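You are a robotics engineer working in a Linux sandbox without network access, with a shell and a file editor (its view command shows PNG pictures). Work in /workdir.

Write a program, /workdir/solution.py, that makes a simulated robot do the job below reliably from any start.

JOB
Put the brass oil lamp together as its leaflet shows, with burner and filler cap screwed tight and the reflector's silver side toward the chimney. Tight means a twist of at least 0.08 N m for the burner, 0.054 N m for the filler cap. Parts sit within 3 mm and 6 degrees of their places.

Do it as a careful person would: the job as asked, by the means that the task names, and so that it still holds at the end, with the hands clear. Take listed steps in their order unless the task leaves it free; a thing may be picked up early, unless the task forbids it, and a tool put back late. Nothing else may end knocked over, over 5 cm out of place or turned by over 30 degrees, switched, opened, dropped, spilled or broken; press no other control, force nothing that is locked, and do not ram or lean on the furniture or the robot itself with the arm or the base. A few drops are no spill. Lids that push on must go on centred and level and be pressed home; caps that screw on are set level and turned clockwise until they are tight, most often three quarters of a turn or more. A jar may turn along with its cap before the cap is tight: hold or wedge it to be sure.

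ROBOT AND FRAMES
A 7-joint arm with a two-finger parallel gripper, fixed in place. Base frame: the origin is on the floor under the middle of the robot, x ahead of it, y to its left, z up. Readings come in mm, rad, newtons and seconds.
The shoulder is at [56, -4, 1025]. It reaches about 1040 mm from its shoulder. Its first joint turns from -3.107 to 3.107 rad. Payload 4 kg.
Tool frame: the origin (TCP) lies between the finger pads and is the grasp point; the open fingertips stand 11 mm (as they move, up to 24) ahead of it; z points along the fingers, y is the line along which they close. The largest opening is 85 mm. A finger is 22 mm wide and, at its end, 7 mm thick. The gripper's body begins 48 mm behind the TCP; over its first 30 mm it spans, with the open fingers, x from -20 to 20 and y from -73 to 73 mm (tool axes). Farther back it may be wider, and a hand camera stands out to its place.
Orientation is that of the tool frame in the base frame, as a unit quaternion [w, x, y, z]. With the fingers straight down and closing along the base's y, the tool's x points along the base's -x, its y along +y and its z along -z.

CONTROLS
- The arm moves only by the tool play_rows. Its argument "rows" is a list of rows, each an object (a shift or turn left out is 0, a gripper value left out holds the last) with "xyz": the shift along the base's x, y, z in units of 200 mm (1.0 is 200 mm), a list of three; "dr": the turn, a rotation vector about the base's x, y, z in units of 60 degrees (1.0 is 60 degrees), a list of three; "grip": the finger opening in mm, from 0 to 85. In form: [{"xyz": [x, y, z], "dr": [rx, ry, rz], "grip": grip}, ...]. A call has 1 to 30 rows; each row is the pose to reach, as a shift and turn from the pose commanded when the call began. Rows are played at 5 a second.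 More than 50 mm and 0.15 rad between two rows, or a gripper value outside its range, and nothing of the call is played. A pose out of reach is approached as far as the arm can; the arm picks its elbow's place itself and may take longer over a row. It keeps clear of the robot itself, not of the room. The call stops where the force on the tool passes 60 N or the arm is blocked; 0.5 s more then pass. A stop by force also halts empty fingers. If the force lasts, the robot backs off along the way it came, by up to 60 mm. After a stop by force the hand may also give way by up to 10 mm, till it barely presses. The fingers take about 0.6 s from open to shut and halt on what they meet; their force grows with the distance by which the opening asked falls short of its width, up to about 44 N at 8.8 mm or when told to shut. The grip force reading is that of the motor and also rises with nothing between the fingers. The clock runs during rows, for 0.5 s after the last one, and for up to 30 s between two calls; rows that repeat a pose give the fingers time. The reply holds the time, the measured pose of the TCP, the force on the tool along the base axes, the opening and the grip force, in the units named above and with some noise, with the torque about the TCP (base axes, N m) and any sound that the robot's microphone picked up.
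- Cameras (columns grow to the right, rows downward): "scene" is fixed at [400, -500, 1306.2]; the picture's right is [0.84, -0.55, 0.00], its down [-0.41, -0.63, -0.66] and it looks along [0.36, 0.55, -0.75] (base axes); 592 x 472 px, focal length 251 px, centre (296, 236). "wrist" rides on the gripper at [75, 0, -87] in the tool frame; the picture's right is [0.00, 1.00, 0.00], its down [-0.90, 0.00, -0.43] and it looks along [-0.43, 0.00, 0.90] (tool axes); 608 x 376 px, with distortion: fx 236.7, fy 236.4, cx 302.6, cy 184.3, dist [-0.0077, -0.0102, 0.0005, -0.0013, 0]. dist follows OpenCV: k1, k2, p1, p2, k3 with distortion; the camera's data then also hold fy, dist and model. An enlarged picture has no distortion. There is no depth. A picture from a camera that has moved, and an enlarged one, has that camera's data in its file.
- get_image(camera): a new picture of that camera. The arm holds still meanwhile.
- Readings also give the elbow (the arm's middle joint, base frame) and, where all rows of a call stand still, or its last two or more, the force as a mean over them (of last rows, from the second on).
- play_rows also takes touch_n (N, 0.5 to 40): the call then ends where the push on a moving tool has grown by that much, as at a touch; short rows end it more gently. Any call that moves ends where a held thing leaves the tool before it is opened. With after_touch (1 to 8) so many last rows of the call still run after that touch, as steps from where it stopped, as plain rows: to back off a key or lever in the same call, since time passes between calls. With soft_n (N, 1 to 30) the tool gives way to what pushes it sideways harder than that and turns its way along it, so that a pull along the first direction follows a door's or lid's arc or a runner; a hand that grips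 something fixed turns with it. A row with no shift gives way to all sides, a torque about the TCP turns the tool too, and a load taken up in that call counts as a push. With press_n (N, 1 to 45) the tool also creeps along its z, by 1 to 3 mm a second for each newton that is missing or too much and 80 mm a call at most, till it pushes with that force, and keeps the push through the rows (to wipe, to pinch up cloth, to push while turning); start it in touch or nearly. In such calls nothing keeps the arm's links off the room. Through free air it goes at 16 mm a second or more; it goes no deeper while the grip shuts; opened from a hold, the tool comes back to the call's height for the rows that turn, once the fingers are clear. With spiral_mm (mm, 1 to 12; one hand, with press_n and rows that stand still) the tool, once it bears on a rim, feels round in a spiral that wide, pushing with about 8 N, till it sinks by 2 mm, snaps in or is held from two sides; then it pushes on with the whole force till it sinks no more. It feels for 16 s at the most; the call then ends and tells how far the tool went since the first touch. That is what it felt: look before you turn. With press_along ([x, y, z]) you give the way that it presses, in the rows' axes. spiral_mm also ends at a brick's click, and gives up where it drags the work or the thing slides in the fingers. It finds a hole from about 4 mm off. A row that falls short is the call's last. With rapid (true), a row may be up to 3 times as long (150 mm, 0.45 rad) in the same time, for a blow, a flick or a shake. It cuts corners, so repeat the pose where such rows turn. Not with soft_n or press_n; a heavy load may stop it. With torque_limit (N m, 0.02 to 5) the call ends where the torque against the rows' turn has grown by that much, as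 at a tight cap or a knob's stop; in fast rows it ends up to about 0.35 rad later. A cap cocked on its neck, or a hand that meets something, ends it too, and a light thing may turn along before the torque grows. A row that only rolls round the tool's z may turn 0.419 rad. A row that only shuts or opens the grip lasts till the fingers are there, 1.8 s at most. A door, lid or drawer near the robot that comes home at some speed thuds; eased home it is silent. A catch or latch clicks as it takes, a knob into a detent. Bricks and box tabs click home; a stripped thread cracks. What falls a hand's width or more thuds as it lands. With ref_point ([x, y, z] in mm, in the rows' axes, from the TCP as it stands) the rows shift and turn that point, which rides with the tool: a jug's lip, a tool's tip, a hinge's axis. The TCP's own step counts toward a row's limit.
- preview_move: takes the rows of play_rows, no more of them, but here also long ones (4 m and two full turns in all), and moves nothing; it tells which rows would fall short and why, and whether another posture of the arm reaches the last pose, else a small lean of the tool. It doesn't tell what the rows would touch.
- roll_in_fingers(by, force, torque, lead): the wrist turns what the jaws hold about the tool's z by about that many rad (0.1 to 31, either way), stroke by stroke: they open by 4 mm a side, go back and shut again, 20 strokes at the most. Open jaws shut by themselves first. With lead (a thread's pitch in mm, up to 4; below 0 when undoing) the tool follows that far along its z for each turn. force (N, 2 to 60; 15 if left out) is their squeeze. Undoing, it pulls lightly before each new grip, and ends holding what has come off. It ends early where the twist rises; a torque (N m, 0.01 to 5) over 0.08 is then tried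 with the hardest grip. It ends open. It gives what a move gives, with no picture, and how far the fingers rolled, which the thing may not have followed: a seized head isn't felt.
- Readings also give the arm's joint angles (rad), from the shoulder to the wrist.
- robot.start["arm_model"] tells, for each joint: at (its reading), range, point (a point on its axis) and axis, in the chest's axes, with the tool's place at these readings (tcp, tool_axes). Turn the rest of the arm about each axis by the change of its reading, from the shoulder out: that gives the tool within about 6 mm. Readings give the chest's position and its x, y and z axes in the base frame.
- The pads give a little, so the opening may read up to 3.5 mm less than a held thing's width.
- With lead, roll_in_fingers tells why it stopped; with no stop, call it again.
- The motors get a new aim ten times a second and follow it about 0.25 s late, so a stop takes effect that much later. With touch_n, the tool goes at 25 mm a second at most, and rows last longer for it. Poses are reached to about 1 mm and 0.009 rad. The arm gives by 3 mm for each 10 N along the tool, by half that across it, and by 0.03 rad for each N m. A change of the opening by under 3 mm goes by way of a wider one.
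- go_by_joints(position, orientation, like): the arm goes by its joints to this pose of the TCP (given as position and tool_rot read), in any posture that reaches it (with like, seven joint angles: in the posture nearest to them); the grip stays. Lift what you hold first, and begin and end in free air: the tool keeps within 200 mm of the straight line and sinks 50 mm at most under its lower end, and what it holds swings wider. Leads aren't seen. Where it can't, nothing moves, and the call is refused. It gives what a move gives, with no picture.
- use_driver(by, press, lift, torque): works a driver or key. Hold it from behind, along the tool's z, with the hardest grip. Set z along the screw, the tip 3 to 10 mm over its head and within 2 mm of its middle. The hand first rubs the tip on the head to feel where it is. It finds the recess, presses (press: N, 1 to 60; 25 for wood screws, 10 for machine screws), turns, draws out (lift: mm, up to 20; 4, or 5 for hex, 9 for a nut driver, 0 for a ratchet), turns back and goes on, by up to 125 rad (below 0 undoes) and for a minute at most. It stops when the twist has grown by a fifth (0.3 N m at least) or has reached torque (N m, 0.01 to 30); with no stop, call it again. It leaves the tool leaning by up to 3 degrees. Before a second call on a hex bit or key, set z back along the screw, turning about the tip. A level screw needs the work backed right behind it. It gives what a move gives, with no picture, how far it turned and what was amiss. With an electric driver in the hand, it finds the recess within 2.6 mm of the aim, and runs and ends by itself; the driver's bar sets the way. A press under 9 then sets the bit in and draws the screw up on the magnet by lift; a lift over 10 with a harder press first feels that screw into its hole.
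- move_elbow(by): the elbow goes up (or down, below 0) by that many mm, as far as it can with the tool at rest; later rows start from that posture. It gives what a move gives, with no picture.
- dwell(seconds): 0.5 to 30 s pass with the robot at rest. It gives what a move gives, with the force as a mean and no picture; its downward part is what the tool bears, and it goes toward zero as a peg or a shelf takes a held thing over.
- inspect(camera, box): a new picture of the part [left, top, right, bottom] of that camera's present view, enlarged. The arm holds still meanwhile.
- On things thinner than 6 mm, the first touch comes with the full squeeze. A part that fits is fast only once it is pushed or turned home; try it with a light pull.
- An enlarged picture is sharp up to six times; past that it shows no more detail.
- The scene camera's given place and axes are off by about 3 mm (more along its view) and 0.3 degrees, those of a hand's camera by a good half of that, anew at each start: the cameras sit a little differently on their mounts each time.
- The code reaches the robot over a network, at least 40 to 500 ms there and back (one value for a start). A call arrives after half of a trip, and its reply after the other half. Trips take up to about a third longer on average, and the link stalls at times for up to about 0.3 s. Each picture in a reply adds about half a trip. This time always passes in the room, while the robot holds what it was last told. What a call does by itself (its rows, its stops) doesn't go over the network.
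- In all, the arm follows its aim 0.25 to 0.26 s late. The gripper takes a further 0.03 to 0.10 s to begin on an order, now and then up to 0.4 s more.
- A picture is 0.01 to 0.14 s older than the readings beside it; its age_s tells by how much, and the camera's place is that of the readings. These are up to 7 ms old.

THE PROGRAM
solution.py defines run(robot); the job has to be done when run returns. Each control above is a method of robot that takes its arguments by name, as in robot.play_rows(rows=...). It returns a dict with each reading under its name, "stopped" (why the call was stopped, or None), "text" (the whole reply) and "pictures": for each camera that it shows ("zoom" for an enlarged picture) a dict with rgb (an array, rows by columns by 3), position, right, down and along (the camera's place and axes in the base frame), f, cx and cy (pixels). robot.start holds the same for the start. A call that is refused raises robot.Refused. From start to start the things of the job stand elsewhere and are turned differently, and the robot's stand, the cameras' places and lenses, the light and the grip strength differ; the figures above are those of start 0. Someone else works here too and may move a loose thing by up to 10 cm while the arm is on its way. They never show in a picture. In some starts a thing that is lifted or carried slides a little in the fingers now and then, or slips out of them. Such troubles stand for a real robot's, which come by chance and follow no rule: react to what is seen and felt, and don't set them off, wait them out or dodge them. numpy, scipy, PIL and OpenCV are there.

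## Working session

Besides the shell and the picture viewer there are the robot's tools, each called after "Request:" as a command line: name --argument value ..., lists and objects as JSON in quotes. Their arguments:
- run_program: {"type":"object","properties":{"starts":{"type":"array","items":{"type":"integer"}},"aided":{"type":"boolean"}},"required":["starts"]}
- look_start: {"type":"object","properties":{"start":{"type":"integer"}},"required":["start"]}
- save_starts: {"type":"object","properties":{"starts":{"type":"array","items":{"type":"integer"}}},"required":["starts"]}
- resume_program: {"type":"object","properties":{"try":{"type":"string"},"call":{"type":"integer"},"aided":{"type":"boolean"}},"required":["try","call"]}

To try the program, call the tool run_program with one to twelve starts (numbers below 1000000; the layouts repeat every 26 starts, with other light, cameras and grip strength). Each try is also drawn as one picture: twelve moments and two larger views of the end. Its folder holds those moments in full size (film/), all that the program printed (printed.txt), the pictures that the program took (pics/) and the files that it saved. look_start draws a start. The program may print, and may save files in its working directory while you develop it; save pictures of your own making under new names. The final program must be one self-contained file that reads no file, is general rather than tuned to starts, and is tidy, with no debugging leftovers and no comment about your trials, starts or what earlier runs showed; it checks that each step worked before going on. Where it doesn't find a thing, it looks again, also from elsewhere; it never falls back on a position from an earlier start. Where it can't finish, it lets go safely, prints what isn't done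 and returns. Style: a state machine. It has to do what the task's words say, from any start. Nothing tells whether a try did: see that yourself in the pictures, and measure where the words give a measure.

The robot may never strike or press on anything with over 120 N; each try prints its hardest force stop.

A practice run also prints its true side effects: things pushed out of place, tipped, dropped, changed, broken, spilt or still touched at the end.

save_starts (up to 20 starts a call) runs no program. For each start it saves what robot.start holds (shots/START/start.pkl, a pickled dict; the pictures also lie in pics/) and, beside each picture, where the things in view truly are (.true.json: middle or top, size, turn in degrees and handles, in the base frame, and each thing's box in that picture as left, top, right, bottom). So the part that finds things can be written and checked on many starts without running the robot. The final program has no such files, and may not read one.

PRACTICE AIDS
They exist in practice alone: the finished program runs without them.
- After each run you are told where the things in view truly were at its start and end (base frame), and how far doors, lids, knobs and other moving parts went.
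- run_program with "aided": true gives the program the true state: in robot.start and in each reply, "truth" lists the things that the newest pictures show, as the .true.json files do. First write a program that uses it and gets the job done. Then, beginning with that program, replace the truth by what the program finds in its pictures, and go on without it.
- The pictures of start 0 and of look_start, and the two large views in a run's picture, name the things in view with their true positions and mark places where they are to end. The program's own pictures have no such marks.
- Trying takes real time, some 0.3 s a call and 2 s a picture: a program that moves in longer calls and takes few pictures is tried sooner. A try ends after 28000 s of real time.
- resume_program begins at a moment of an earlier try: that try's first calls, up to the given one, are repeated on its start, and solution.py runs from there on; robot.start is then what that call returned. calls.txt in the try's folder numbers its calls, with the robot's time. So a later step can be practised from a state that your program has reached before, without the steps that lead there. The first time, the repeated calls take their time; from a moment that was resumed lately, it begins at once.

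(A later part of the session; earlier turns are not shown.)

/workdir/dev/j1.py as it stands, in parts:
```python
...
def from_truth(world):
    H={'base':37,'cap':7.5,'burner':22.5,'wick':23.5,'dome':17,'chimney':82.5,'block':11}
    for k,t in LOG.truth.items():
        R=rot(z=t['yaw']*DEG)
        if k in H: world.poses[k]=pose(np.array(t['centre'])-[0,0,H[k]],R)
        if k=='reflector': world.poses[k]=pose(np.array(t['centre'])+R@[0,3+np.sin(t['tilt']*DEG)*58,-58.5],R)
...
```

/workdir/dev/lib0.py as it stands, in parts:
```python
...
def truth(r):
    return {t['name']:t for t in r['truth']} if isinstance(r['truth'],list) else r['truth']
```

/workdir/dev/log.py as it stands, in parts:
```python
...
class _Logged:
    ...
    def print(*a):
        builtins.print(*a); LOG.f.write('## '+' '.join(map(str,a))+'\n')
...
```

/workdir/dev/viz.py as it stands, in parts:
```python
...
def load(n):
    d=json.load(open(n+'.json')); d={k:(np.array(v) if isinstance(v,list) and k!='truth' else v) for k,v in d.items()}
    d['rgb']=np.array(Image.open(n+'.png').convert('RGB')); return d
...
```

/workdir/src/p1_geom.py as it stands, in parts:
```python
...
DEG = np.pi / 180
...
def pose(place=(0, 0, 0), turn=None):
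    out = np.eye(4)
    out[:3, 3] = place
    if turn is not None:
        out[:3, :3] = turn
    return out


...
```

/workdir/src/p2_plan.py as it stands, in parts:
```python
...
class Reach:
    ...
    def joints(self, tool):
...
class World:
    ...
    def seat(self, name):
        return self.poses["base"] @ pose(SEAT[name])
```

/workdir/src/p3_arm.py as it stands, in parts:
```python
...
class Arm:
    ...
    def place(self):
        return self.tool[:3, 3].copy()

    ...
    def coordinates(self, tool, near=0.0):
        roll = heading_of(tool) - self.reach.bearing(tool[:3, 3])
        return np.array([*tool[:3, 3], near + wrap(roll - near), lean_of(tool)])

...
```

```bash
cd /workdir && cat src/p2_plan.py src/p3_arm.py
```

```text
# ----------------------------------------------------------------------------- keeping clear

def skin(frame, half, spacing):
    """Points on the surface of a solid."""
    def span(h):
        return np.linspace(-h, h, int(np.ceil(2 * h / spacing)) + 1)

    if len(half) == 3:
        grid = np.stack(np.meshgrid(*map(span, half)), -1).reshape(-1, 3)
        return apply(frame, grid[(np.abs(grid) > half - 1e-6).any(1)])
    points = []
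    for radius in np.arange(half[0], 0, -spacing):
        angles = np.linspace(0, 2 * np.pi, max(6, int(2 * np.pi * radius / spacing)), endpoint=False)
        for z in span(half[1]) if radius == half[0] else (-half[1], half[1]):
            points += [(radius * np.cos(a), radius * np.sin(a), z) for a in angles]
    return apply(frame, points)


def distance_to(frame, half, points):
    """Distance from points to a solid, below zero inside it."""
    local = (points - frame[:3, 3]) @ frame[:3, :3]
    if len(half) == 2:
        local = np.stack([np.hypot(local[..., 0], local[..., 1]), local[..., 2]], -1)
    beyond = np.abs(local) - half
    return np.sqrt((np.maximum(beyond, 0) ** 2).sum(-1)) + np.minimum(beyond.max(-1), 0)


def span_box(x0, x1, y0, y1, z0, z1):
    low, high = np.array([x0, y0, z0], float), np.array([x1, y1, z1], float)
    return pose((low + high) / 2), np.abs(high - low) / 2


def link_box(start, end, width, thickness):
    """A finger link between two (y, z) points of the tool frame."""
    step = np.subtract(end, start)
    middle = np.add(start, end) / 2
    turn = rot(x=np.arctan2(step[1], step[0]))
    return pose([0, *middle], turn), np.array([width, np.hypot(*step) + thickness, thickness]) / 2


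def finger_solids(opening):
    tip, inner = tips_ahead(opening), opening / 2
    knuckle = np.interp(opening, [0, 25, 55, 85], [57, 61, 64, 63]), -np.interp(opening, [0, 25, 55, 85], [63, 69, 78, 87])
    solids = []
    for side in (-1, 1):
        solids += [span_box(-11, 11, side * inner, side * (inner + 7), tip - 38, tip),
                   span_box(-8, 8, side * (inner + 7), side * (inner + 13), tip - 44, tip - 6),
                   link_box((side * (inner + 7), tip - 44), (side * (inner + 26), tip - 51), 30, 13),
                   link_box((side * (inner + 26), tip - 51), (side * knuckle[0], knuckle[1]), 28, 13),
                   link_box((side * (inner + 7), tip - 44), (side * 13, -78), 39, 13)]
    return solids


HAND_BODY = [span_box(-16, 16, -26, 26, -66, -48), span_box(-16, 16, -42, 42, -103, -66),
             drum(38, -150, -103), drum(47, -260, -150), span_box(-56, -33, -15, 15, -121, -82),
             span_box(60, 96, -15, 15, -118, -82), span_box(35, 70, -6, 6, -128, -104),
             span_box(35, 80, -48, 48, -172, -134)]
BODY_POINTS = np.vstack([skin(*solid, 16) for solid in HAND_BODY])
PART_POINTS = {name: np.vstack([skin(*solid, 10) for solid in solids]) for name, solids in SOLIDS.items()}


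def hand_points(*openings):
    return np.vstack([BODY_POINTS] + [skin(*solid, 12) for gap in openings for solid in finger_solids(gap)])


class Reach:
    """What the arm can reach with its elbow up."""

    def __init__(self, start):
        model = start["arm_model"]
        joints = np.array(model["point"]) + start["chest position"]
        self.shoulder = np.array([*joints[0, :2], joints[1, 2]])
        self.upper = np.linalg.norm(joints[3] - joints[1])
        self.fore = np.linalg.norm(joints[5] - joints[3])
        self.hand = np.linalg.norm(np.add(model["tcp"], start["chest position"]) - joints[5])

    def bearing(self, place):
        return np.arctan2(place[1] - self.shoulder[1], place[0] - self.shoulder[0])

    def joints(self, tool):
        wrist = tool[:3, 3] - self.hand * tool[:3, 2] - self.shoulder
        cosine = (wrist @ wrist - self.upper ** 2 - self.fore ** 2) / (2 * self.upper * self.fore)
        elbow = np.arccos(np.clip(cosine, -1, 1))
        swing = np.arctan2(wrist[1], wrist[0])
        lift = (np.arctan2(np.hypot(*wrist[:2]), wrist[2])
                - np.arctan2(self.fore * np.sin(elbow), self.upper + self.fore * np.cos(elbow)))
        rest = (rot(z=swing) @ rot(y=lift + elbow)).T @ tool[:3, :3] @ np.diag([-1.0, -1.0, 1.0])
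        return np.array([swing, lift, 0.0, elbow, -np.arctan2(rest[1, 2], rest[0, 2]),
                         np.arccos(np.clip(rest[2, 2], -1, 1)), -np.arctan2(rest[2, 1], -rest[2, 0])])

    def allows(self, tool, spare=0.0):
        q = self.joints(tool)
        return (0.3 + spare < q[3] < 2.4 and abs(q[4]) < 2.0 and 0.15 < q[5] < 1.95 and abs(q[6]) < 2.85)


class World:
    """The table and the things on it, as last seen."""

    def __init__(self):
        self.table = 740.0
        self.poses = {}
        self.fixtures = []
        self.clutter = None

    def solids(self, without=()):
        return self.fixtures + [(frame @ own, half) for name, frame in self.poses.items()
                                if name not in without for own, half in SOLIDS[name]]

    def clearance(self, tools, points, without=(), table=True):
        """Least distance from points that ride with the tool to anything else, 60 at most."""
        least, solids = 60.0, self.solids(without)
        for tool in tools:
            cloud = apply(tool, points)
            low, high = cloud.min(0), cloud.max(0)
            if table:
                least = min(least, low[2] - self.table)
            if self.clutter is not None:
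                least = min(least, self.clutter.distance(cloud, self.table))
            for frame, half in solids:
                centre, size = frame[:3, 3], np.linalg.norm(half)
                if np.linalg.norm(np.clip(centre, low, high) - centre) < size + least:
                    least = min(least, distance_to(frame, half, cloud).min())
            if least < 0:
                break
        return least

    def seat(self, name):
        return self.poses["base"] @ pose(SEAT[name])


# ----------------------------------------------------------------------------- the arm

CAMERA_IN_TOOL = np.array([75.0, 0.0, -87.0])


class Arm:
    """Moves the tool and keeps the newest readings."""

    def __init__(self, robot, world):
        self.robot, self.world = robot, world
        self.reach = Reach(robot.start)
        self.opening = 85.0
        self.held = None
        self.in_hand = None
        self.note(robot.start)

    def note(self, reply):
        self.reply = reply
        w, x, y, z = reply["tool_rot"]
        self.tool = pose(reply["position"], Rotation.from_quat([x, y, z, w]).as_matrix())
        self.gap = reply["finger_gap"]
        return reply

    @property
    def place(self):
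        return self.tool[:3, 3].copy()

    def play(self, steps, **options):
        """Plays (shift, turn) steps; returns why the call was stopped, if it was."""
        rows = [{"xyz": (np.asarray(shift) / 200).tolist(), "dr": (np.asarray(turn) / (60 * DEG)).tolist(),
                 "grip": float(self.opening)} for shift, turn in steps]
        reply = self.note(self.robot.play_rows(rows=rows, **options))
        if self.held and (self.gap < GRIP[self.held].width - 4.5 or "left the" in (reply["stopped"] or "")):
            name, self.held = self.held, None
            raise Setback(f"the {name} slipped out of the fingers")
        if "out of reach" in reply["text"]:
            return "out of reach"
        return reply["stopped"]

    def shift(self, shift, turn=(0, 0, 0), step=25.0, turn_step=0.1, rest=1, **options):
        """A straight move from the commanded pose."""
        shift, turn = np.array(shift, float), np.array(turn, float)
        count = int(max(1, np.ceil(np.linalg.norm(shift) / step), np.ceil(np.linalg.norm(turn) / turn_step)))
        for first in range(0, count, 28):
            rows = min(28, count - first)
            steps = [(shift * k / count, turn * k / count) for k in range(1, rows + 1)]
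            stop = self.play(steps + steps[-1:] * (rest if first + rows == count else 0), **options)
            if stop:
                return stop
        return None

    def follow(self, tools):
        """Passes through closely spaced poses in free air."""
        for first in range(0, len(tools), 22):
            steps = [(tool[:3, 3] - self.place, turn_of(tool[:3, :3] @ self.tool[:3, :3].T))
                     for tool in tools[first:first + 22]]
            stop = self.play(steps + steps[-1:])
            if stop:
                raise Setback(f"the way was not free ({stop[:60]})")

    def go_straight(self, goal, **options):
        return self.shift(goal[:3, 3] - self.place, turn_of(goal[:3, :3] @ self.tool[:3, :3].T), **options)

    def settle(self, goal, point=(0, 0, 0), within=0.45, tries=5):
        """Corrects small errors until a point of the tool is level with where the goal has it."""
        for _ in range(tries):
            error = apply(goal, point) - apply(self.tool, point)
            turn = turn_of(goal[:3, :3] @ self.tool[:3, :3].T)
            if np.hypot(*error[:2]) < within and abs(error[2]) < 1.2 and np.linalg.norm(turn) < 0.012:
                return
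            self.shift(error - np.cross(turn, self.tool[:3, :3] @ point), turn)

    def set_opening(self, opening):
        self.opening = opening
        self.play([((0, 0, 0), (0, 0, 0))] * 2)

    # Free moves are straight in place, lean and roll, the heading counted from the arm's bearing.

    def coordinates(self, tool, near=0.0):
        roll = heading_of(tool) - self.reach.bearing(tool[:3, 3])
        return np.array([*tool[:3, 3], near + wrap(roll - near), lean_of(tool)])

    def tool_at(self, coordinates):
        return hand_pose(coordinates[:3], coordinates[3] + self.reach.bearing(coordinates), coordinates[4])

    def leg(self, start, end, step=30.0, eased=True):
        change = end - start
        count = int(np.ceil(max(np.linalg.norm(change[:3]) / step,
                                (abs(change[3]) + abs(change[4]) + np.linalg.norm(change[:2]) / 500) / 0.13, 1)))
        marks = np.arange(1, count + 1, dtype=float)
        if eased and count > 1:
            marks = np.r_[0.25, np.linspace(0.8, count - 0.8, count), count - 0.25, count]
        return [self.tool_at(start + change * mark / count) for mark in marks]

    def points(self):
        cloud = hand_points(self.gap if self.held else self.opening)
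        return np.vstack([cloud, apply(self.in_hand, PART_POINTS[self.held])]) if self.held else cloud

    def drawn_in(self, coordinates):
        """The same pose, moved toward the shoulder as far as is needed to reach it."""
        for pull in range(0, 200, 10):
            nearer = coordinates - np.r_[pull * toward(self.reach.bearing(coordinates)), 0, 0]
            if self.reach.allows(self.tool_at(nearer), 0.03 if pull else 0):
                return nearer
        return coordinates

    def routes(self, start, end):
        """Ways that rise, cross and sink, the low and short ones first."""
        across = np.cross(UP, end[:3] - start[:3])
        across = np.r_[across / max(np.linalg.norm(across), 1e-6), 0, 0]
        options = itertools.product((0, 15, 35, 60, 90, 125, 165, 210, 260), (0, -60, 60, -120, 120))
        for rise, aside in sorted(options, key=lambda option: option[0] + 0.4 * abs(option[1])):
            height = max(start[2], end[2]) + rise
            first, last = (np.r_[c[:2], height, c[3:]] for c in (start, end))
            vias = [first, (first + last) / 2 + aside * across, last] if aside else [first, last]
            yield [start] + [self.drawn_in(via) for via in vias] + [end]

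    def travel(self, goal, margin=22.0):
        """Goes to a pose round or over the things on the table."""
        start = self.coordinates(self.tool, near=self.reply["joint angles"][6])
        end = self.coordinates(goal)
        cloud, without = self.points(), (self.held,)

        def room(tools):
            return self.world.clearance(tools, cloud, without)

        at_start, at_end = room([self.tool]), room([goal])
        for wanted in (margin, margin / 3):
            for route in self.routes(start, end):
                needs = [min(wanted, at_start - 1.5)] + [wanted] * (len(route) - 3) + [min(wanted, at_end - 1.5)]
                legs = [(a, b, need) for a, b, need in zip(route, route[1:], needs) if np.abs(b - a) @ [1, 1, 1, 99, 99] > 1]
                if all(room(self.leg(a, b, 14, False)) >= need for a, b, need in legs) and all(
                        self.reach.allows(tool, -0.1) or abs(a[3]) > 2.6
                        for a, b, _ in legs for tool in self.leg(a, b, 40, False)):
                    for a, b, _ in legs:
                        self.follow(self.leg(a, b, 24 if self.held else 36))
                    return
        raise Setback("there is no clear way")
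```

```bash
cd /workdir && cat dev/j1.py dev/log.py dev/viz.py; cat mont.py show.sh
```

```text
Grip=namedtuple('Grip','width opening tips')
GRIP={'cap':Grip(24.3,42,4),'burner':Grip(54,72,27),'wick':Grip(10.5,28,35),'dome':Grip(36.6,54,15.5),'reflector':Grip(6,28,81),'chimney':Grip(36.5,56,128)}
def from_truth(world):
    H={'base':37,'cap':7.5,'burner':22.5,'wick':23.5,'dome':17,'chimney':82.5,'block':11}
    for k,t in LOG.truth.items():
        R=rot(z=t['yaw']*DEG)
        if k in H: world.poses[k]=pose(np.array(t['centre'])-[0,0,H[k]],R)
        if k=='reflector': world.poses[k]=pose(np.array(t['centre'])+R@[0,3+np.sin(t['tilt']*DEG)*58,-58.5],R)
def zoom(arm,points,tag,pad=1.25):
    cam=arm.tool@pose(CAMERA_IN_TOOL,np.array([[0,1,0],[-.9023,0,-.431],[-.431,0,.9023]]).T)
    q=apply(inv(cam),points); uv=q[:,:2]/q[:,2:]*236.7+[302.6,184.3]
    lo,hi=uv.min(0),uv.max(0); c=(lo+hi)/2; h=min(188,max(188/6,(hi-lo)[1]/2*pad,(hi-lo)[0]/2*pad*376/608)); w=h*608/376
    c=np.clip(c,[w,h],[608-w,376-h]); LOG.tag=tag
    arm.robot.inspect(camera='wrist',box=[float(v) for v in (c[0]-w,c[1]-h,c[0]+w,c[1]+h)])
def grasp_pose(name,frame,heading,lean):
    g=GRIP[name]; tool=hand_pose([0,0,0],heading,lean)
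    tips=apply(frame,[0,-STEM_BEHIND_DISC*(name=='reflector'),g.tips+ (6 if name!='cap' else 9)*abs(np.sin(lean))])
    return shifted(tool,tips-tool[:3,2]*tips_ahead(g.width))
RISE={'cap':18,'burner':14,'wick':39,'dome':40,'reflector':23,'chimney':40}
def run(robot):
    world=World(); arm=Arm(robot,world); from_truth(world)
    arm.shift([0,0,max(0,1080-arm.place[2])])
    for y in (-380,-200,-20,160):
        t=hand_pose([0,0,0],0,15*DEG); t=shifted(t,np.array([570,y,1220])-apply(t,CAMERA_IN_TOOL))
        arm.travel(t); LOG.tag='survey'; robot.inspect(camera='wrist',box=[130,0,478,215]); from_truth(world)
        print(arm.reply['joint angles'],np.round(arm.reach.joints(arm.tool),2))
    LOG.tag='scene'; robot.get_image(camera='scene'); from_truth(world)
    B=world.poses['base']; b=arm.reach.bearing(B[:3,3])
    for roll,lean,h in ((0,25,160),(90,10,110),(-90,10,110),(0,10,60)):
        t=hand_pose(B[:3,3]+[0,0,74+h],b+roll*DEG,lean*DEG); t=shifted(t,-t[:3,2]*h*0+toward(b+roll*DEG)*-h*np.tan(lean*DEG)); t=arm.tool_at(arm.drawn_in(arm.coordinates(t)))
        if world.clearance([t],arm.points())<15: t=arm.tool_at(arm.drawn_in(arm.coordinates(shifted(t,[0,0,70]))))
        arm.travel(t); zoom(arm,apply(B,PART_POINTS['base']),'base',1.1); from_truth(world)
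    for name in ORDER:
      try:
        for attempt in range(3):
            F=world.poses[name]; best=None; cloud=hand_points(GRIP[name].opening); S=world.seat(name)
            heads=[yaw_of(F),yaw_of(F)+np.pi] if name=='reflector' else np.arange(0,360,15)*DEG
            for lean in np.array([0,8,16,24])*DEG:
                if name not in('cap','burner','reflector') and not arm.reach.allows(shifted(grasp_pose(name,S,arm.reach.bearing(S[:3,3]),lean),[0,0,RISE[name]+5])): continue
                for hd in heads:
                    t=grasp_pose(name,F,hd,lean); up=shifted(t,[0,0,70])
                    if not(arm.reach.allows(t) and arm.reach.allows(up)): continue
                    c=world.clearance([shifted(t,[0,0,z]) for z in (0,25,50,70)],cloud,(name,),False)
                    sc=min(c,14)-lean/DEG*.3-abs(arm.coordinates(t)[3])*.7
                    if c>3 and (best is None or sc>best[0]): best=(sc,t,c,lean)
            if best is None: raise Setback('no grasp')
            _,t,c,lean=best; print(name,'roll',round(arm.coordinates(t)[3],2),'lean',round(lean/DEG),'clear',round(c,1))
            arm.set_opening(GRIP[name].opening); arm.travel(shifted(t,[0,0,70])); zoom(arm,apply(F,PART_POINTS[name]),'look '+name,1.5); robot.get_image(camera='scene'); from_truth(world)
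            if np.linalg.norm(world.poses[name][:3,3]-F[:3,3])<2: break
            print('MOVED',name,F[:3,3],world.poses[name][:3,3])
        if LOG.truth[name]['tilt']>10: print('lying'); continue
        arm.go_straight(shifted(t,[0,0,8])); arm.settle(shifted(t,[0,0,8])); arm.shift([0,0,t[2,3]-arm.place[2]]); arm.set_opening(0)
        if arm.gap<3: robot.get_image(camera='scene'); raise Setback('empty')
        arm.held=name; arm.in_hand=inv(arm.tool)@F
        def check(tag):
            zoom(arm,apply(arm.tool@arm.in_hand,PART_POINTS[name]),tag+' '+name,1.2); robot.get_image(camera='scene'); from_truth(world)
            d=(inv(arm.tool)@world.poses[name])[:3,3]-arm.in_hand[:3,3]; tl=LOG.truth[name]['tilt']
            if np.abs(d).max()>1.6 or tl>1.5: print('SLID',name,tag,np.round(d,1),tl)
            return d
        check('grip'); arm.shift([0,0,25]); check('lift')
        S=world.seat(name); cl=arm.points(); best=None
        for hd in ([0] if name=='reflector' else np.arange(0,360,15)*DEG):
            g=(S if name=='reflector' else pose(S[:3,3],rot(z=hd)))@inv(arm.in_hand); up=shifted(g,[0,0,RISE[name]])
            if not arm.reach.allows(up): continue
            c=world.clearance([g,up],hand_points(arm.gap),(name,'base','burner','dome','wick','cap'),False); sc=min(c,20)-abs(arm.coordinates(g)[3]-(2.3 if name in('cap','burner') and lean==0 else 0))
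            if best is None or sc>best[0]: best=(sc,g)
        if best is None:
            print('cannot reach seat',name); arm.shift([0,0,-25],step=2,touch_n=3); arm.held=None; arm.set_opening(GRIP[name].opening); arm.shift([0,0,50]); continue
        g=best[1]; up=shifted(g,[0,0,RISE[name]]); arm.travel(up); d=check('over')
        if np.abs(d).max()>1.6: up=up@pose(-d); g=g@pose(-d)
        arm.settle(up,arm.in_hand[:3,3])
        arm.shift([0,0,-RISE[name]-2],step=2.5,touch_n=3); print(' short',round(arm.place[2]-g[2,3],1))
        if arm.place[2]-g[2,3]>5.5:
            arm.shift([0,0,0],rest=4,press_n=8,spiral_mm=4,press_along=[0,0,-1]); print(' spiral',round(arm.place[2]-g[2,3],1)); arm.shift([0,0,4])
        check('down')
        if name in('cap','burner') and lean==0:
            for k in range(6):
                p=arm.place; roll=arm.coordinates(arm.tool,arm.reply['joint angles'][6])[3]; stop=arm.shift([0,0,0],[0,0,-(roll+2.3)],turn_step=.14,rest=0,press_n=8,torque_limit=0.2)
                if stop: print(' stroke',k,stop[:60],round(arm.place[2]-g[2,3],1)); break
                p=arm.place; arm.held=None; arm.shift([0,0,4]); arm.set_opening(GRIP[name].width+9); arm.shift([0,0,14]); arm.shift([0,0,0],[0,0,4.6],turn_step=.4); t=hand_pose(p,heading_of(arm.tool)); arm.go_straight(t); arm.settle(t); arm.set_opening(0)
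        arm.held=None; arm.set_opening(GRIP[name].width+12); arm.go_straight(arm.tool_at(arm.drawn_in(arm.coordinates(shifted(arm.tool,[0,0,50])))))
        zoom(arm,apply(world.poses['base'],PART_POINTS['base']),'after '+name,1.3); robot.get_image(camera='scene'); from_truth(world)
        print(' end',name,np.round(world.poses[name][:3,3]-world.seat(name)[:3,3],1),LOG.truth[name]['tilt'])
      except Setback as e:
        print('SETBACK',name,e,arm.place,arm.reply['stopped']); robot.dwell(seconds=2); LOG.tag='setback'; robot.get_image(camera='wrist'); robot.get_image(camera='scene'); print(LOG.truth[name]); from_truth(world)
        arm.held=None; arm.set_opening(60); arm.go_straight(arm.tool_at(arm.drawn_in(arm.coordinates(shifted(arm.tool,[0,0,60])))))


# ---- development wrapper
import json as _json, time as _time
from PIL import Image as _Image
class _Logged:
    def __init__(s, robot):
        s._r=robot; s.start=robot.start; s.Refused=robot.Refused; s.n=0; s.f=open('log.txt','w'); s.tag=''; s.truth={}; s.last=robot.start; s.grip=85
        s._truth(robot.start,True)
    def _truth(s,r,quiet=False):
        for t in r.get('truth') or []:
            if 'size' not in t: continue
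            k=t['name'].split()[-1]; o=s.truth.get(k)
            if o and not quiet and (np.abs(np.subtract(o['centre'],t['centre'])).max()>1.5 or abs(o['tilt']-t['tilt'])>1):
                s.f.write(f"      truth {k} {t['centre']} y{t['yaw']} t{t['tilt']}\n")
            s.truth[k]=t
    def __getattr__(s,name):
        fn=getattr(s._r,name)
        def call(**kw):
            r=fn(**kw); s.n+=1
            if 'position' in r: s.last=r
            opt={k:v for k,v in kw.items() if k not in('rows','box','camera')}
            if 'rows' in kw: opt['n']=len(kw['rows']); opt['g']=round(kw['rows'][-1]['grip'],1); opt['d']=np.round(np.array(kw['rows'][-1]['xyz'])*200,1).tolist()
            known=('clock','position','tool_rot','contact_force','ft_torque','finger_gap','grasp_force','joint angles','elbow','chest position','chest axes',"joints allow a turn about the tool's z of",'mean force','stops so far')
            extra=[l[:130] for l in r['text'].split('\n') if l.split(':')[0] not in known] if name not in('inspect','get_image') else []
            s.f.write(f"{s.n} {name} {opt} t{r.get('clock')} p{r.get('position')} F{r.get('contact_force')} Tz{(r.get('ft_torque') or [0,0,None])[2]} gap{r.get('finger_gap')} gf{r.get('grasp_force')} {extra or ''}\n")
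            s._truth(r)
            for k,p in r.get('pictures',{}).items():
                d={a:(b.tolist() if hasattr(b,'tolist') else b) for a,b in p.items() if a!='rgb'}
                d.update(tcp=s.last['position'],quat=s.last['tool_rot'],gap=s.last['finger_gap'],truth=s.truth,tag=s.tag,kind=k,call=s.n)
                _json.dump(d,open(f'v{s.n:03d}.json','w'))
            s.f.flush()
            return r
        return call
_run=run
def run(robot):
    global LOG, print
    LOG=_Logged(robot); t=_time.time(); import builtins
    def print(*a):
        builtins.print(*a); LOG.f.write('## '+' '.join(map(str,a))+'\n')
    try: _run(LOG)
    finally: print('real',round(_time.time()-t),'s, cpu',round(_time.process_time()),'calls',LOG.n); LOG.f.flush()
import numpy as np, json, cv2
from PIL import Image
def load(n):
    d=json.load(open(n+'.json')); d={k:(np.array(v) if isinstance(v,list) and k!='truth' else v) for k,v in d.items()}
    d['rgb']=np.array(Image.open(n+'.png').convert('RGB')); return d
def proj(d,P):
    v=np.asarray(P,float)-d['position']; z=v@d['along']; x=v@d['right']/z; y=v@d['down']/z
    if 'dist' in d:
        k1,k2,p1,p2,k3=d['dist']; r2=x*x+y*y; g=1+k1*r2+k2*r2*r2
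        x,y=x*g+2*p1*x*y+p2*(r2+2*x*x),y*g+p1*(r2+2*y*y)+2*p2*x*y
    return np.stack([d['cx']+d['f']*x,d['cy']+d.get('fy',d['f'])*y],-1)
def plane(d,o,u,v,ur,vr,s,grid=5,gain=1.3):
    U=np.arange(ur[0],ur[1],1/s); V=np.arange(vr[1],vr[0],-1/s)
    P=np.array(o,float)+U[None,:,None]*np.array(u)+V[:,None,None]*np.array(v)
    q=proj(d,P).astype(np.float32)-0.5
    im=cv2.remap(d['rgb'],q[...,0],q[...,1],cv2.INTER_CUBIC); im=np.clip(im*float(gain),0,255).astype(np.uint8)
    ov=im.copy()
    for a in range(int(np.ceil(ur[0]/grid))*grid,int(ur[1]),grid):
        x=int(round((a-ur[0])*s)); cv2.line(ov,(x,0),(x,im.shape[0]),(0,255,255),1)
    for a in range(int(np.ceil(vr[0]/grid))*grid,int(vr[1]),grid):
        y=int(round((vr[1]-a)*s)); cv2.line(ov,(0,y),(im.shape[1],y),(0,255,255),1)
    im=cv2.addWeighted(im,.75,ov,.25,0)
    for a in range(int(np.ceil(ur[0]/grid/2))*grid*2,int(ur[1]),grid*2): cv2.putText(im,str(a),(int((a-ur[0])*s)-6,12),0,.4,(255,255,255),1)
    for a in range(int(np.ceil(vr[0]/grid/2))*grid*2,int(vr[1]),grid*2): cv2.putText(im,str(a),(0,int((vr[1]-a)*s)+4),0,.4,(255,255,255),1)
    return im
def side(n,c,ur,vr,s,grid=5):
    d=load(n); v=np.array(c[:2])-d['position'][:2]; v/=np.linalg.norm(v)
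    return plane(d,c,[v[1],-v[0],0],[0,0,1],ur,vr,s,grid)
def cat(ims,out,cols=3):
    h=max(i.shape[0] for i in ims); w=max(i.shape[1] for i in ims); rows=(len(ims)+cols-1)//cols
    M=np.zeros((h*rows,w*cols,3),np.uint8)
    for k,i in enumerate(ims): M[k//cols*h:k//cols*h+i.shape[0],k%cols*w:k%cols*w+i.shape[1]]=i
    Image.fromarray(M).save(out)
import sys
from PIL import Image, ImageDraw
def mont(files,out,cols=2,scale=1.0,label=True):
    ims=[Image.open(f).convert('RGB') for f in files]
    ims=[i.resize((int(i.width*scale),int(i.height*scale)),Image.LANCZOS) for i in ims]
    w=max(i.width for i in ims);h=max(i.height for i in ims)
    rows=(len(ims)+cols-1)//cols
    M=Image.new('RGB',(w*cols,h*rows))
    for k,i in enumerate(ims):
        if label: ImageDraw.Draw(i).text((3,3),'/'.join(files[k].split('/')[-3:]),fill=(255,255,0))
        M.paste(i,((k%cols)*w,(k//cols)*h))
    M.save(out)
if __name__=='__main__':
    mont(sys.argv[4:],sys.argv[1],int(sys.argv[2]),float(sys.argv[3]))
#!/bin/bash
d=$(ls -d /workdir/runs/* | tail -1); echo $d; cut -c1-${1:-230} $d/printed.txt
```

```bash
cd /workdir && ls runs/016_start1 | head -20; ls runs/016_start1/pics | head -20; cat runs/016_start1/printed.txt; ls shots/1 shots/1/pics; cat shots/1/pics/*scene.true.json | head -c 3500
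```

```text
calls.txt
film
film.png
log.txt
pics
printed.txt
solution.py
v005.json
v007.json
v009.json
v011.json
v012.json
v015.json
v018.json
v022.json
v025.json
v029.json
v030.json
v036.json
v037.json
000_scene.json
000_scene.png
000_wrist.json
000_wrist.png
006_zoom.json
006_zoom.png
009_zoom.json
009_zoom.png
011_zoom.json
011_zoom.png
014_zoom.json
014_zoom.png
015_scene.json
015_scene.png
019_zoom.json
019_zoom.png
023_zoom.json
023_zoom.png
028_zoom.json
028_zoom.png
[-0.864, 0.572, -0.168, 0.888, -0.084, 1.492, 0.73] [-0.79  0.57  0.    0.89 -0.19  1.5   0.78]
[-0.648, 0.298, -0.246, 1.319, -0.03, 1.299, 0.422] [-0.47  0.28  0.    1.33 -0.12  1.3   0.49]
[-0.332, 0.173, -0.34, 1.489, 0.059, 1.225, -0.009] [-0.05  0.16  0.    1.5  -0.01  1.23  0.05]
[0.072, 0.265, -0.435, 1.384, 0.239, 1.285, -0.513] [ 0.39  0.24  0.    1.39  0.1   1.27 -0.41]
cap roll -0.12 lean 0 clear 45.5
 short 2.6
 stroke 2 stopped in row 28: the torque grew by the amount asked; the  -3.5
 end cap [-0.9  0.8  0. ] 0
burner roll 0.04 lean 0 clear 60.0
 short 3.3
 stroke 3 stopped in row 14: the torque grew by the amount asked; the  -2.7
 end burner [0.  0.  0.5] 0
wick roll 0.01 lean 0 clear 16.4
 short 31.7
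 spiral -0.9
SLID wick down [ 0.2  0.3 -1.3] 2
 end wick [0.  0.  0.5] 0
dome roll -0.02 lean 0 clear 60.0
 short 0.1
 end dome [0. 0. 0.] 0
reflector roll 1.25 lean 0 clear 60.0
 short 16.8
 spiral -0.4
 end reflector [ 1.   0.3 -0.5] 3
chimney roll -0.06 lean 0 clear 31.6
 short -0.3
 end chimney [1.  0.  0.5] 0
real 564 s, cpu 3 calls 269
shots/1:
pics
start.pkl

shots/1/pics:
000_scene.json
000_scene.png
000_scene.true.json
000_wrist.json
000_wrist.png
000_wrist.true.json
{"time_s": 0.0, "things": [{"name": "lamp base", "centre": [636.0, -9.0, 777.0], "size": [120.0, 120.0, 74.0], "yaw": -87.0, "tilt": 0, "foot_top_z": [740.0, 814.0], "box": [246, 333, 279, 366]}, {"name": "round wick", "centre": [643.0, 147.0, 767.0], "size": [11.0, 11.0, 47.0], "yaw": -96.0, "tilt": 0, "foot_top_z": [744.0, 791.0], "box": [234, 374, 238, 384]}, {"name": "flame dome", "centre": [484.0, -236.0, 757.0], "size": [37.0, 37.0, 34.0], "yaw": 66.0, "tilt": 0, "foot_top_z": [740.0, 774.0], "box": [316, 320, 325, 331]}, {"name": "round reflector", "centre": [693.0, 142.0, 803.0], "size": [84.0, 9.0, 117.0], "yaw": -96.0, "tilt": 2, "foot_top_z": [745.0, 862.0], "box": [215, 349, 234, 377]}, {"name": "glass chimney", "centre": [692.0, -127.0, 822.0], "size": [58.0, 58.0, 165.0], "yaw": -95.0, "tilt": 0, "foot_top_z": [740.0, 905.0], "box": [259, 295, 272, 334]}, {"name": "filler cap", "centre": [594.0, -225.0, 747.0], "size": [25.0, 24.0, 15.0], "yaw": 46.0, "tilt": 0, "foot_top_z": [740.0, 755.0], "box": [293, 319, 299, 325]}, {"name": "burner", "centre": [484.0, -18.0, 762.0], "size": [55.0, 55.0, 45.0], "yaw": 108.0, "tilt": 0, "foot_top_z": [740.0, 785.0], "box": [294, 350, 309, 368]}, {"name": "brown mailer left inner wall", "centre": [580.0, -394.0, 741.0], "handles": [[580.0, -378.0, 741.0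]], "moves": "turns", "axis": [1.0, 0.0, 0.0], "pivot": [580.0, -417.0, 741.0], "now": -0.0, "shut_open": [90.0, 0.0], "box": [303, 300, 322, 309]}, {"name": "brown mailer left front ear", "centre": [511.0, -455.0, 741.0], "handles": [[515.0, -441.0, 741.0]], "moves": "turns", "axis": [1.0, 0.0, 0.0], "pivot": [509.0, -475.0, 741.0], "now": -0.0, "shut_open": [90.0, 0.0], "box": [324, 298, 334, 304]}, {"name": "brown mailer left wall top", "centre": [580.0, -420.0, 741.0], "moves": "turns", "axis": [1.0, 0.0, 0.0], "pivot": [580.0, -424.0, 741.0], "now": -0.0, "shut_open": [90.0, 0.0]}, {"name": "brown mailer left outer wall", "centre": [580.0, -448.0, 741.0], "moves": "turns", "axis": [1.0, 0.0, 0.0], "pivot": [580.0, -472.0, 741.0], "now": -0.0, "shut_open": [90.0, 0.0], "box": [306, 295, 326, 303]}, {"name": "painted rose tin", "centre": [690.0, -295.0, 751.0], "size": [80.0, 50.0, 23.0], "yaw": 0.0, "tilt": 0, "foot_top_z": [740.0, 763.0], "box": [274, 302, 293, 314]}, {"name": "brown mailer left back ear", "centre": [649.0, -456.0, 741.0], "handles": [[645.0, -441.0, 741.0]], "moves": "turns", "axis": [1.0, 0.0, 0.0], "pivot": [651.0, -475.0, 741.0], "now": 0.0, "shut_open": [90.0, 0.0], "box": [300, 292, 308, 298]}, {"name": "brown mailer front wall", "centre": [510.0, -550.0, 741.0], "moves": "turns", "axis": [0.0, 1.0, 0.0], "pivot": [533.0, -550.0, 741.0], "now": 0.0, "shut_open": [90.0, 0.0], "box": [326, 285, 342, 300]}, {"name": "brown mailer", "centre": [580.0, -550.0, 741.0], "size": [156.0, 93.0, 3.0], "yaw": -90.0, "tilt": 0, "foot_top_z": [740.0, 743.0], "box": [309, 281, 334, 298]}, {"name": "brown mailer left lid wing", "centre": [720.0, -466.0, 741.0], "handles": [[730.0, -452.0, 741.0]], "moves": "turns", "axis": [1.0, 0.0, 0.0], "pivot": [718.0, -483.0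, 741.0], "now": 0.0, "shut_open": [90.0, 0.0], "box": [287, 288, 301, 294]}]}
```

View /workdir/start0/pics/000_scene.png

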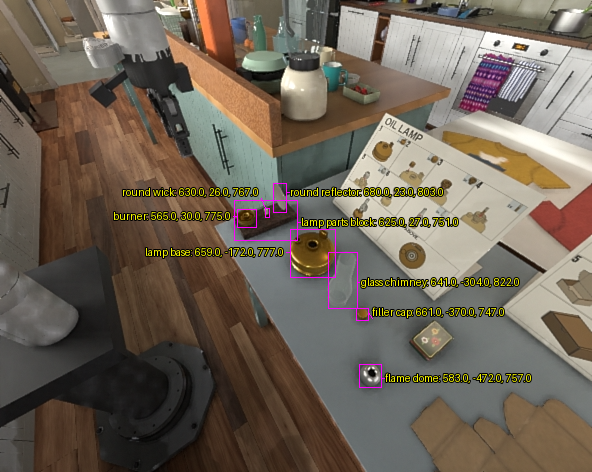

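```bash
cd /workdir && python - <<'E'
import json,glob
for s in range(26):
    d={}
    for f in glob.glob(f'shots/{s}/pics/*.true.json'):
        for t in json.load(open(f))['things']:
            if 'size' in t: d[t['name']]=t
    print(s,{k:(v['centre'],v['size'],v['yaw']) for k,v in d.items() if not any(w in k for w in('lamp base','wick','dome','reflector','chimney','cap','burner','block','mailer','tin'))})
E
```

```text
0 {}
1 {}
2 {}
3 {}
4 {}
5 {'oil lamp leaflet': ([845.0, -11.0, 873.0], [420.0, 193.0, 265.0], -101.0)}
6 {}
7 {}
8 {}
9 {}
10 {}
11 {}
12 {}
13 {}
14 {}
15 {}
16 {}
17 {}
18 {'oil lamp leaflet': ([935.0, -168.0, 873.0], [420.0, 193.0, 265.0], -83.0)}
19 {}
20 {}
21 {}
22 {}
23 {}
24 {}
25 {}
```

```bash
cd /workdir && python - <<'E'
import json,glob,numpy as np
for s in range(26):
    j=json.load(open(f'shots/{s}/pics/000_scene.json'))
    print(s,np.round(j['position']),np.round(j['along'],2),round(j['f']),end=' | ')
    import pickle
    st=pickle.load(open(f'shots/{s}/start.pkl','rb'))
    print(st['position'],st['chest position'])
E
```

```text
0 [ 400. -500. 1306.] [ 0.36  0.55 -0.75] 251 | [459.4, 20.6, 1062.4] [-0.1, 0.0, 1024.7]
1 [ 220.  650. 1467.] [ 0.37 -0.87 -0.32] 256 | [460.4, -288.5, 1042.7] [0.0, 0.1, 1024.8]
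2 [ 220. -500. 1307.] [ 0.67  0.54 -0.51] 235 | [459.0, 29.2, 1072.7] [0.0, 0.0, 1024.8]
3 [ 220.  500. 1467.] [ 0.41 -0.58 -0.7 ] 242 | [457.2, -237.1, 1046.6] [-0.0, -0.0, 1024.9]
4 [ 400.  650. 1307.] [-0.05 -0.85 -0.52] 292 | [456.2, 55.7, 1078.1] [0.2, -0.1, 1024.8]
5 [ 220. -500. 1307.] [ 0.24  0.78 -0.58] 275 | [490.4, 142.0, 1059.1] [0.0, -0.1, 1024.9]
6 [  50.  500. 1307.] [ 0.29 -0.8  -0.53] 292 | [458.4, -40.6, 1057.2] [-0.2, 0.1, 1024.9]
7 [ 400. -650. 1307.] [ 0.37  0.68 -0.64] 238 | [409.3, 130.7, 1059.5] [-0.1, 0.1, 1024.6]
8 [  50.  500. 1467.] [ 0.45 -0.51 -0.74] 236 | [333.8, -316.4, 1056.8] [-0.0, -0.1, 1024.7]
9 [ 220.  650. 1467.] [ 0.1  -0.87 -0.48] 294 | [483.7, -145.4, 1016.5] [0.0, 0.0, 1024.8]
10 [ 220.  650. 1467.] [-0.   -0.77 -0.64] 249 | [459.8, 16.7, 1048.0] [-0.1, -0.0, 1024.9]
11 [ 220. -500. 1467.] [ 0.39  0.57 -0.73] 285 | [449.4, 96.9, 1093.3] [-0.1, -0.1, 1024.7]
12 [ 400. -500. 1307.] [ 0.16  0.71 -0.68] 222 | [397.2, 231.6, 1109.1] [0.1, 0.1, 1024.7]
13 [ 400.  500. 1467.] [-0.25 -0.57 -0.78] 223 | [439.8, 134.5, 1043.9] [0.0, -0.1, 1024.8]
14 [ 400. -500. 1467.] [-0.18  0.44 -0.88] 265 | [410.4, -122.4, 1103.1] [-0.0, 0.1, 1024.7]
15 [ 400.  500. 1307.] [ 0.01 -0.86 -0.51] 230 | [340.4, -376.3, 1041.1] [0.1, -0.1, 1024.7]
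16 [  50. -650. 1307.] [ 0.81  0.43 -0.39] 225 | [471.7, -141.1, 1013.8] [0.1, 0.1, 1024.9]
17 [ 220. -650. 1307.] [ 0.53  0.71 -0.46] 265 | [482.0, 250.8, 1005.3] [-0.1, -0.0, 1024.9]
18 [ 400. -500. 1467.] [ 0.08  0.29 -0.95] 206 | [554.1, -16.0, 1015.9] [-0.1, 0.0, 1024.7]
19 [ 400. -500. 1467.] [-0.2   0.61 -0.77] 245 | [391.9, 240.7, 1108.8] [0.1, -0.2, 1024.7]
20 [  50. -650. 1467.] [ 0.74  0.47 -0.48] 292 | [479.7, 7.2, 1046.7] [-0.2, -0.1, 1024.9]
21 [ 220. -650. 1467.] [ 0.72  0.28 -0.64] 238 | [449.4, 97.2, 1109.0] [-0.0, 0.0, 1024.9]
22 [ 400. -650. 1307.] [-0.24  0.71 -0.66] 251 | [431.7, 158.3, 1086.9] [0.1, 0.1, 1024.9]
23 [ 400. -500. 1467.] [ 0.19  0.63 -0.75] 298 | [446.8, 108.7, 1108.8] [-0.0, 0.1, 1024.6]
24 [ 220.  650. 1307.] [ 0.42 -0.83 -0.37] 245 | [441.4, 128.4, 1010.1] [0.0, 0.1, 1024.7]
25 [ 220. -650. 1467.] [ 0.54  0.57 -0.62] 268 | [437.3, 268.3, 1065.1] [-0.0, 0.1, 1024.8]
```

```bash
cd /workdir && python - <<'E'
s=open('dev/j1.py').read()
s=s.replace("""        if k=='reflector': world""","""        if k=='tin': world.fixtures=[(pose(t['centre'],R),np.array(t['size'])/2)]
        if k=='reflector': world""")
s=s.replace("""    B=world.poses['base']; b=""","""    sp=robot.start['pictures']['scene']; q=(np.array([[x,y,z] for x in(420,800) for y in(-480,230) for z in(740,860)])-sp['position'])@np.array([sp['right'],sp['down'],sp['along']]).T; uv=q[:,:2]/q[:,2:]*sp['f']+[sp['cx'],sp['cy']]
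    lo=np.clip(uv.min(0),0,[592,472]); hi=np.clip(uv.max(0),0,[592,472]); LOG.tag='scenezoom'; robot.inspect(camera='scene',box=[float(v) for v in(*lo,*hi)])
    B=world.poses['base']; b=""")
s=s.replace("robot.get_image(camera='scene'); from_truth(world)\n            d=(inv","from_truth(world)\n            d=(inv")
s=s.replace("'look '+name,1.5); robot.get_image(camera='scene'); from_truth","'look '+name,1.5); robot.get_image(camera='wrist'); from_truth")
s=s.replace("'after '+name,1.3); robot.get_image(camera='scene'); from_truth","'after '+name,1.3); from_truth")
s=s.replace("""        print(arm.reply['joint angles'],np.round(arm.reach.joints(arm.tool),2))\n""","")
s=s.replace("; print(name,'roll',round(arm.coordinates(t)[3],2),'lean',round(lean/DEG),'clear',round(c,1))","; LOG.f.write(f'## {name} lean {lean/DEG} clear {c}\\n')")
s=s.replace("print(' short',round(arm.place[2]-g[2,3],1))","LOG.f.write(f'## short {arm.place[2]-g[2,3]}\\n')")
s=s.replace("print(' stroke',k,stop[:60],round(arm.place[2]-g[2,3],1)); break","LOG.f.write(f'## stroke {k} {arm.place[2]-g[2,3]}\\n'); break")
s=s.replace("print(' spiral',round(arm.place[2]-g[2,3],1))","LOG.f.write(f'## spiral {arm.place[2]-g[2,3]}\\n')")
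s=s.replace("        print(' end',name,np.round(world.poses[name][:3,3]-world.seat(name)[:3,3],1),LOG.truth[name]['tilt'])","        e=np.round(world.poses[name][:3,3]-world.seat(name)[:3,3],1)\n        if np.abs(e).max()>2: print(' end',name,e,LOG.truth[name]['tilt'])")
s=s.replace("print(LOG.truth[name]); from_truth","print({k:LOG.truth[name][k] for k in('centre','tilt')}); from_truth")
open('dev/j1.py','w').write(s)
E
grep -n "truth" runs/016_start1/log.txt | head -5; sed -n 1,40p runs/016_start1/log.txt | cut -c1-200; python - <<'E'
import json
for n in (29,30,36,37):
    d=json.load(open(f'/workdir/runs/016_start1/v{n:03d}.json')); print(n,d['tag'],d['kind'],list(d.keys()))
E
cat src/p1_geom.py src/p2_plan.py src/p3_arm.py dev/j1.py dev/log.py > solution.py; python -c "import solution"
```

```text
44:      truth cap [594.0, -225.0, 772.0] y41.0 t1
48:      truth cap [595.0, -224.0, 837.0] y41.0 t0
50:      truth cap [548.0, -91.0, 836.0] y122.0 t0
52:      truth cap [623.0, 30.0, 838.0] y-155.0 t0
54:      truth cap [620.0, 30.0, 822.0] y-156.0 t0
1 play_rows {'n': 3, 'g': 85.0, 'd': [0.0, 0.0, 37.3]} t1.3 p[460.0, -288.8, 1079.7] F[-0.4, -0.2, 0.0] Tz-0.01 gap85.3 gf0.0 
2 play_rows {'n': 6, 'g': 85.0, 'd': [0.0, 0.0, 36.9]} t3.4 p[461.5, -289.2, 1117.0] F[-0.5, 0.0, 0.9] Tz-0.01 gap85.3 gf0.0 
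3 play_rows {'n': 23, 'g': 85.0, 'd': [40.7, -63.7, -0.4]} t8.9 p[501.4, -352.3, 1116.4] F[-1.0, -0.1, 0.9] Tz0.03 gap85.3 gf0.0 
4 play_rows {'n': 11, 'g': 85.0, 'd': [18.7, -27.7, 0.2]} t12.0 p[519.6, -380.6, 1116.9] F[0.1, -0.8, 0.8] Tz0.02 gap85.3 gf0.0 
5 inspect {} tNone pNone FNone TzNone gapNone gfNone 
## [-0.864, 0.572, -0.168, 0.888, -0.084, 1.492, 0.73] [-0.79  0.57  0.    0.89 -0.19  1.5   0.78]
6 play_rows {'n': 10, 'g': 85.0, 'd': [0.5, 180.6, 0.0]} t15.4 p[522.6, -198.0, 1116.6] F[-0.3, -1.2, 0.5] Tz0.0 gap85.3 gf0.0 
7 inspect {} tNone pNone FNone TzNone gapNone gfNone 
## [-0.648, 0.298, -0.246, 1.319, -0.03, 1.299, 0.422] [-0.47  0.28  0.    1.33 -0.12  1.3   0.49]
8 play_rows {'n': 10, 'g': 85.0, 'd': [-2.5, 178.0, 0.0]} t18.9 p[518.6, -19.0, 1116.0] F[-0.3, 0.0, -0.2] Tz0.01 gap85.3 gf0.0 
9 inspect {} tNone pNone FNone TzNone gapNone gfNone 
## [-0.332, 0.173, -0.34, 1.489, 0.059, 1.225, -0.009] [-0.05  0.16  0.    1.5  -0.01  1.23  0.05]
10 play_rows {'n': 10, 'g': 85.0, 'd': [1.5, 179.0, 0.6]} t22.3 p[521.3, 158.5, 1116.1] F[0.7, 0.6, 0.9] Tz0.01 gap85.3 gf0.0 
11 inspect {} tNone pNone FNone TzNone gapNone gfNone 
## [0.072, 0.265, -0.435, 1.384, 0.239, 1.285, -0.513] [ 0.39  0.24  0.    1.39  0.1   1.27 -0.41]
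12 get_image {} tNone pNone FNone TzNone gapNone gfNone 
13 play_rows {'n': 11, 'g': 85.0, 'd': [40.1, -166.3, 0.0]} t26.5 p[559.6, -7.8, 1116.1] F[-0.1, 0.3, -0.7] Tz0.0 gap85.3 gf0.1 
14 play_rows {'n': 8, 'g': 85.0, 'd': [1.8, -0.0, -142.1]} t29.0 p[559.8, -8.9, 974.9] F[0.3, 0.3, -0.4] Tz-0.02 gap85.3 gf0.0 
15 inspect {} tNone pNone FNone TzNone gapNone gfNone 
16 play_rows {'n': 20, 'g': 85.0, 'd': [75.9, -19.5, 0.0]} t34.4 p[637.0, -28.6, 975.1] F[-0.2, -0.2, 0.6] Tz0.01 gap85.3 gf0.1 
17 play_rows {'n': 6, 'g': 85.0, 'd': [-1.3, 0.2, -51.1]} t36.5 p[636.1, -28.4, 922.8] F[0.2, -0.1, -0.1] Tz0.0 gap85.3 gf0.1 
18 inspect {} tNone pNone FNone TzNone gapNone gfNone 
19 play_rows {'n': 2, 'g': 85.0, 'd': [0.0, 0.0, 1.2]} t38.4 p[636.1, -27.3, 925.2] F[-0.1, -0.2, 1.1] Tz0.05 gap85.3 gf0.0 
20 play_rows {'n': 23, 'g': 85.0, 'd': [0.2, 29.2, -1.2]} t43.8 p[636.3, 1.3, 924.0] F[0.0, -0.7, 0.0] Tz0.02 gap85.3 gf0.1 
21 play_rows {'n': 8, 'g': 85.0, 'd': [0.0, 9.1, 0.0]} t46.3 p[637.6, 10.6, 924.9] F[-0.3, 0.4, -0.1] Tz-0.02 gap85.3 gf0.0 
22 inspect {} tNone pNone FNone TzNone gapNone gfNone 
23 play_rows {'n': 17, 'g': 85.0, 'd': [-12.2, -19.4, 0.0]} t51.4 p[624.0, -9.6, 924.1] F[-0.7, 0.1, -0.1] Tz-0.01 gap85.3 gf0.0 
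24 play_rows {'n': 6, 'g': 85.0, 'd': [1.4, 0.8, -50.1]} t53.5 p[624.5, -6.5, 873.8] F[-1.3, 0.6, -0.4] Tz-0.01 gap85.3 gf0.1 
25 inspect {} tNone pNone FNone TzNone gapNone gfNone 
## cap roll -0.12 lean 0 clear 45.5
26 play_rows {'n': 2, 'g': 42.0, 'd': [0.0, 0.0, 0.0]} t55.9 p[624.6, -6.6, 874.1] F[0.6, -0.5, -0.3] Tz0.01 gap42.2 gf0.0 
27 play_rows {'n': 11, 'g': 42.0, 'd': [-30.6, -218.4, 0.0]} t59.0 p[594.4, -227.5, 874.4] F[0.0, 0.4, 0.9] Tz0.02 gap42.2 gf0.0 
28 play_rows {'n': 6, 'g': 42.0, 'd': [-0.4, 2.5, -37.1]} t61.1 p[593.9, -223.2, 837.1] F[0.1, -0.4, 0.2] Tz-0.02 gap42.2 gf0.1 
29 inspect {} tNone pNone FNone TzNone gapNone gfNone 
30 get_image {} tNone pNone FNone TzNone gapNone gfNone 
31 play_rows {'n': 4, 'g': 42.0, 'd': [0.1, -1.8, -61.8]} t63.9 p[595.3, -226.0, 774.9] F[0.4, 0.4, 0.2] Tz-0.01 gap42.2 gf0.0 
32 play_rows {'n': 2, 'g': 42.0, 'd': [-1.3, 1.0, 0.4]} t65.1 p[592.8, -225.2, 775.3] F[0.0, -1.1, -0.5] Tz-0.01 gap42.2 gf0.0 
33 play_rows {'n': 2, 'g': 42.0, 'd': [1.2, 0.2, 0.0]} t66.4 p[593.9, -224.9, 775.3] F[0.4, -0.3, -0.3] Tz0.0 gap42.2 gf0.1 
34 play_rows {'n': 2, 'g': 42.0, 'd': [0.0, 0.0, -8.0]} t67.7 p[594.5, -225.2, 766.0] F[-0.1, 0.0, -0.4] Tz-0.02 gap42.2 gf0.1 
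35 play_rows {'n': 2, 'g': 0.0, 'd': [0.0, 0.0, 0.0]} t69.2 p[594.5, -225.2, 766.1] F[-0.2, -0.4, 0.5] Tz0.01 gap24.1 gf35.3 
29 look cap zoom ['position', 'right', 'down', 'along', 'f', 'cx', 'cy', 'age_s', 'tcp', 'quat', 'gap', 'truth', 'tag', 'kind', 'call']
30 look cap scene ['position', 'right', 'down', 'along', 'f', 'cx', 'cy', 'age_s', 'tcp', 'quat', 'gap', 'truth', 'tag', 'kind', 'call']
36 grip cap zoom ['position', 'right', 'down', 'along', 'f', 'cx', 'cy', 'age_s', 'tcp', 'quat', 'gap', 'truth', 'tag', 'kind', 'call']
37 grip cap scene ['position', 'right', 'down', 'along', 'f', 'cx', 'cy', 'age_s', 'tcp', 'quat', 'gap', 'truth', 'tag', 'kind', 'call']
```

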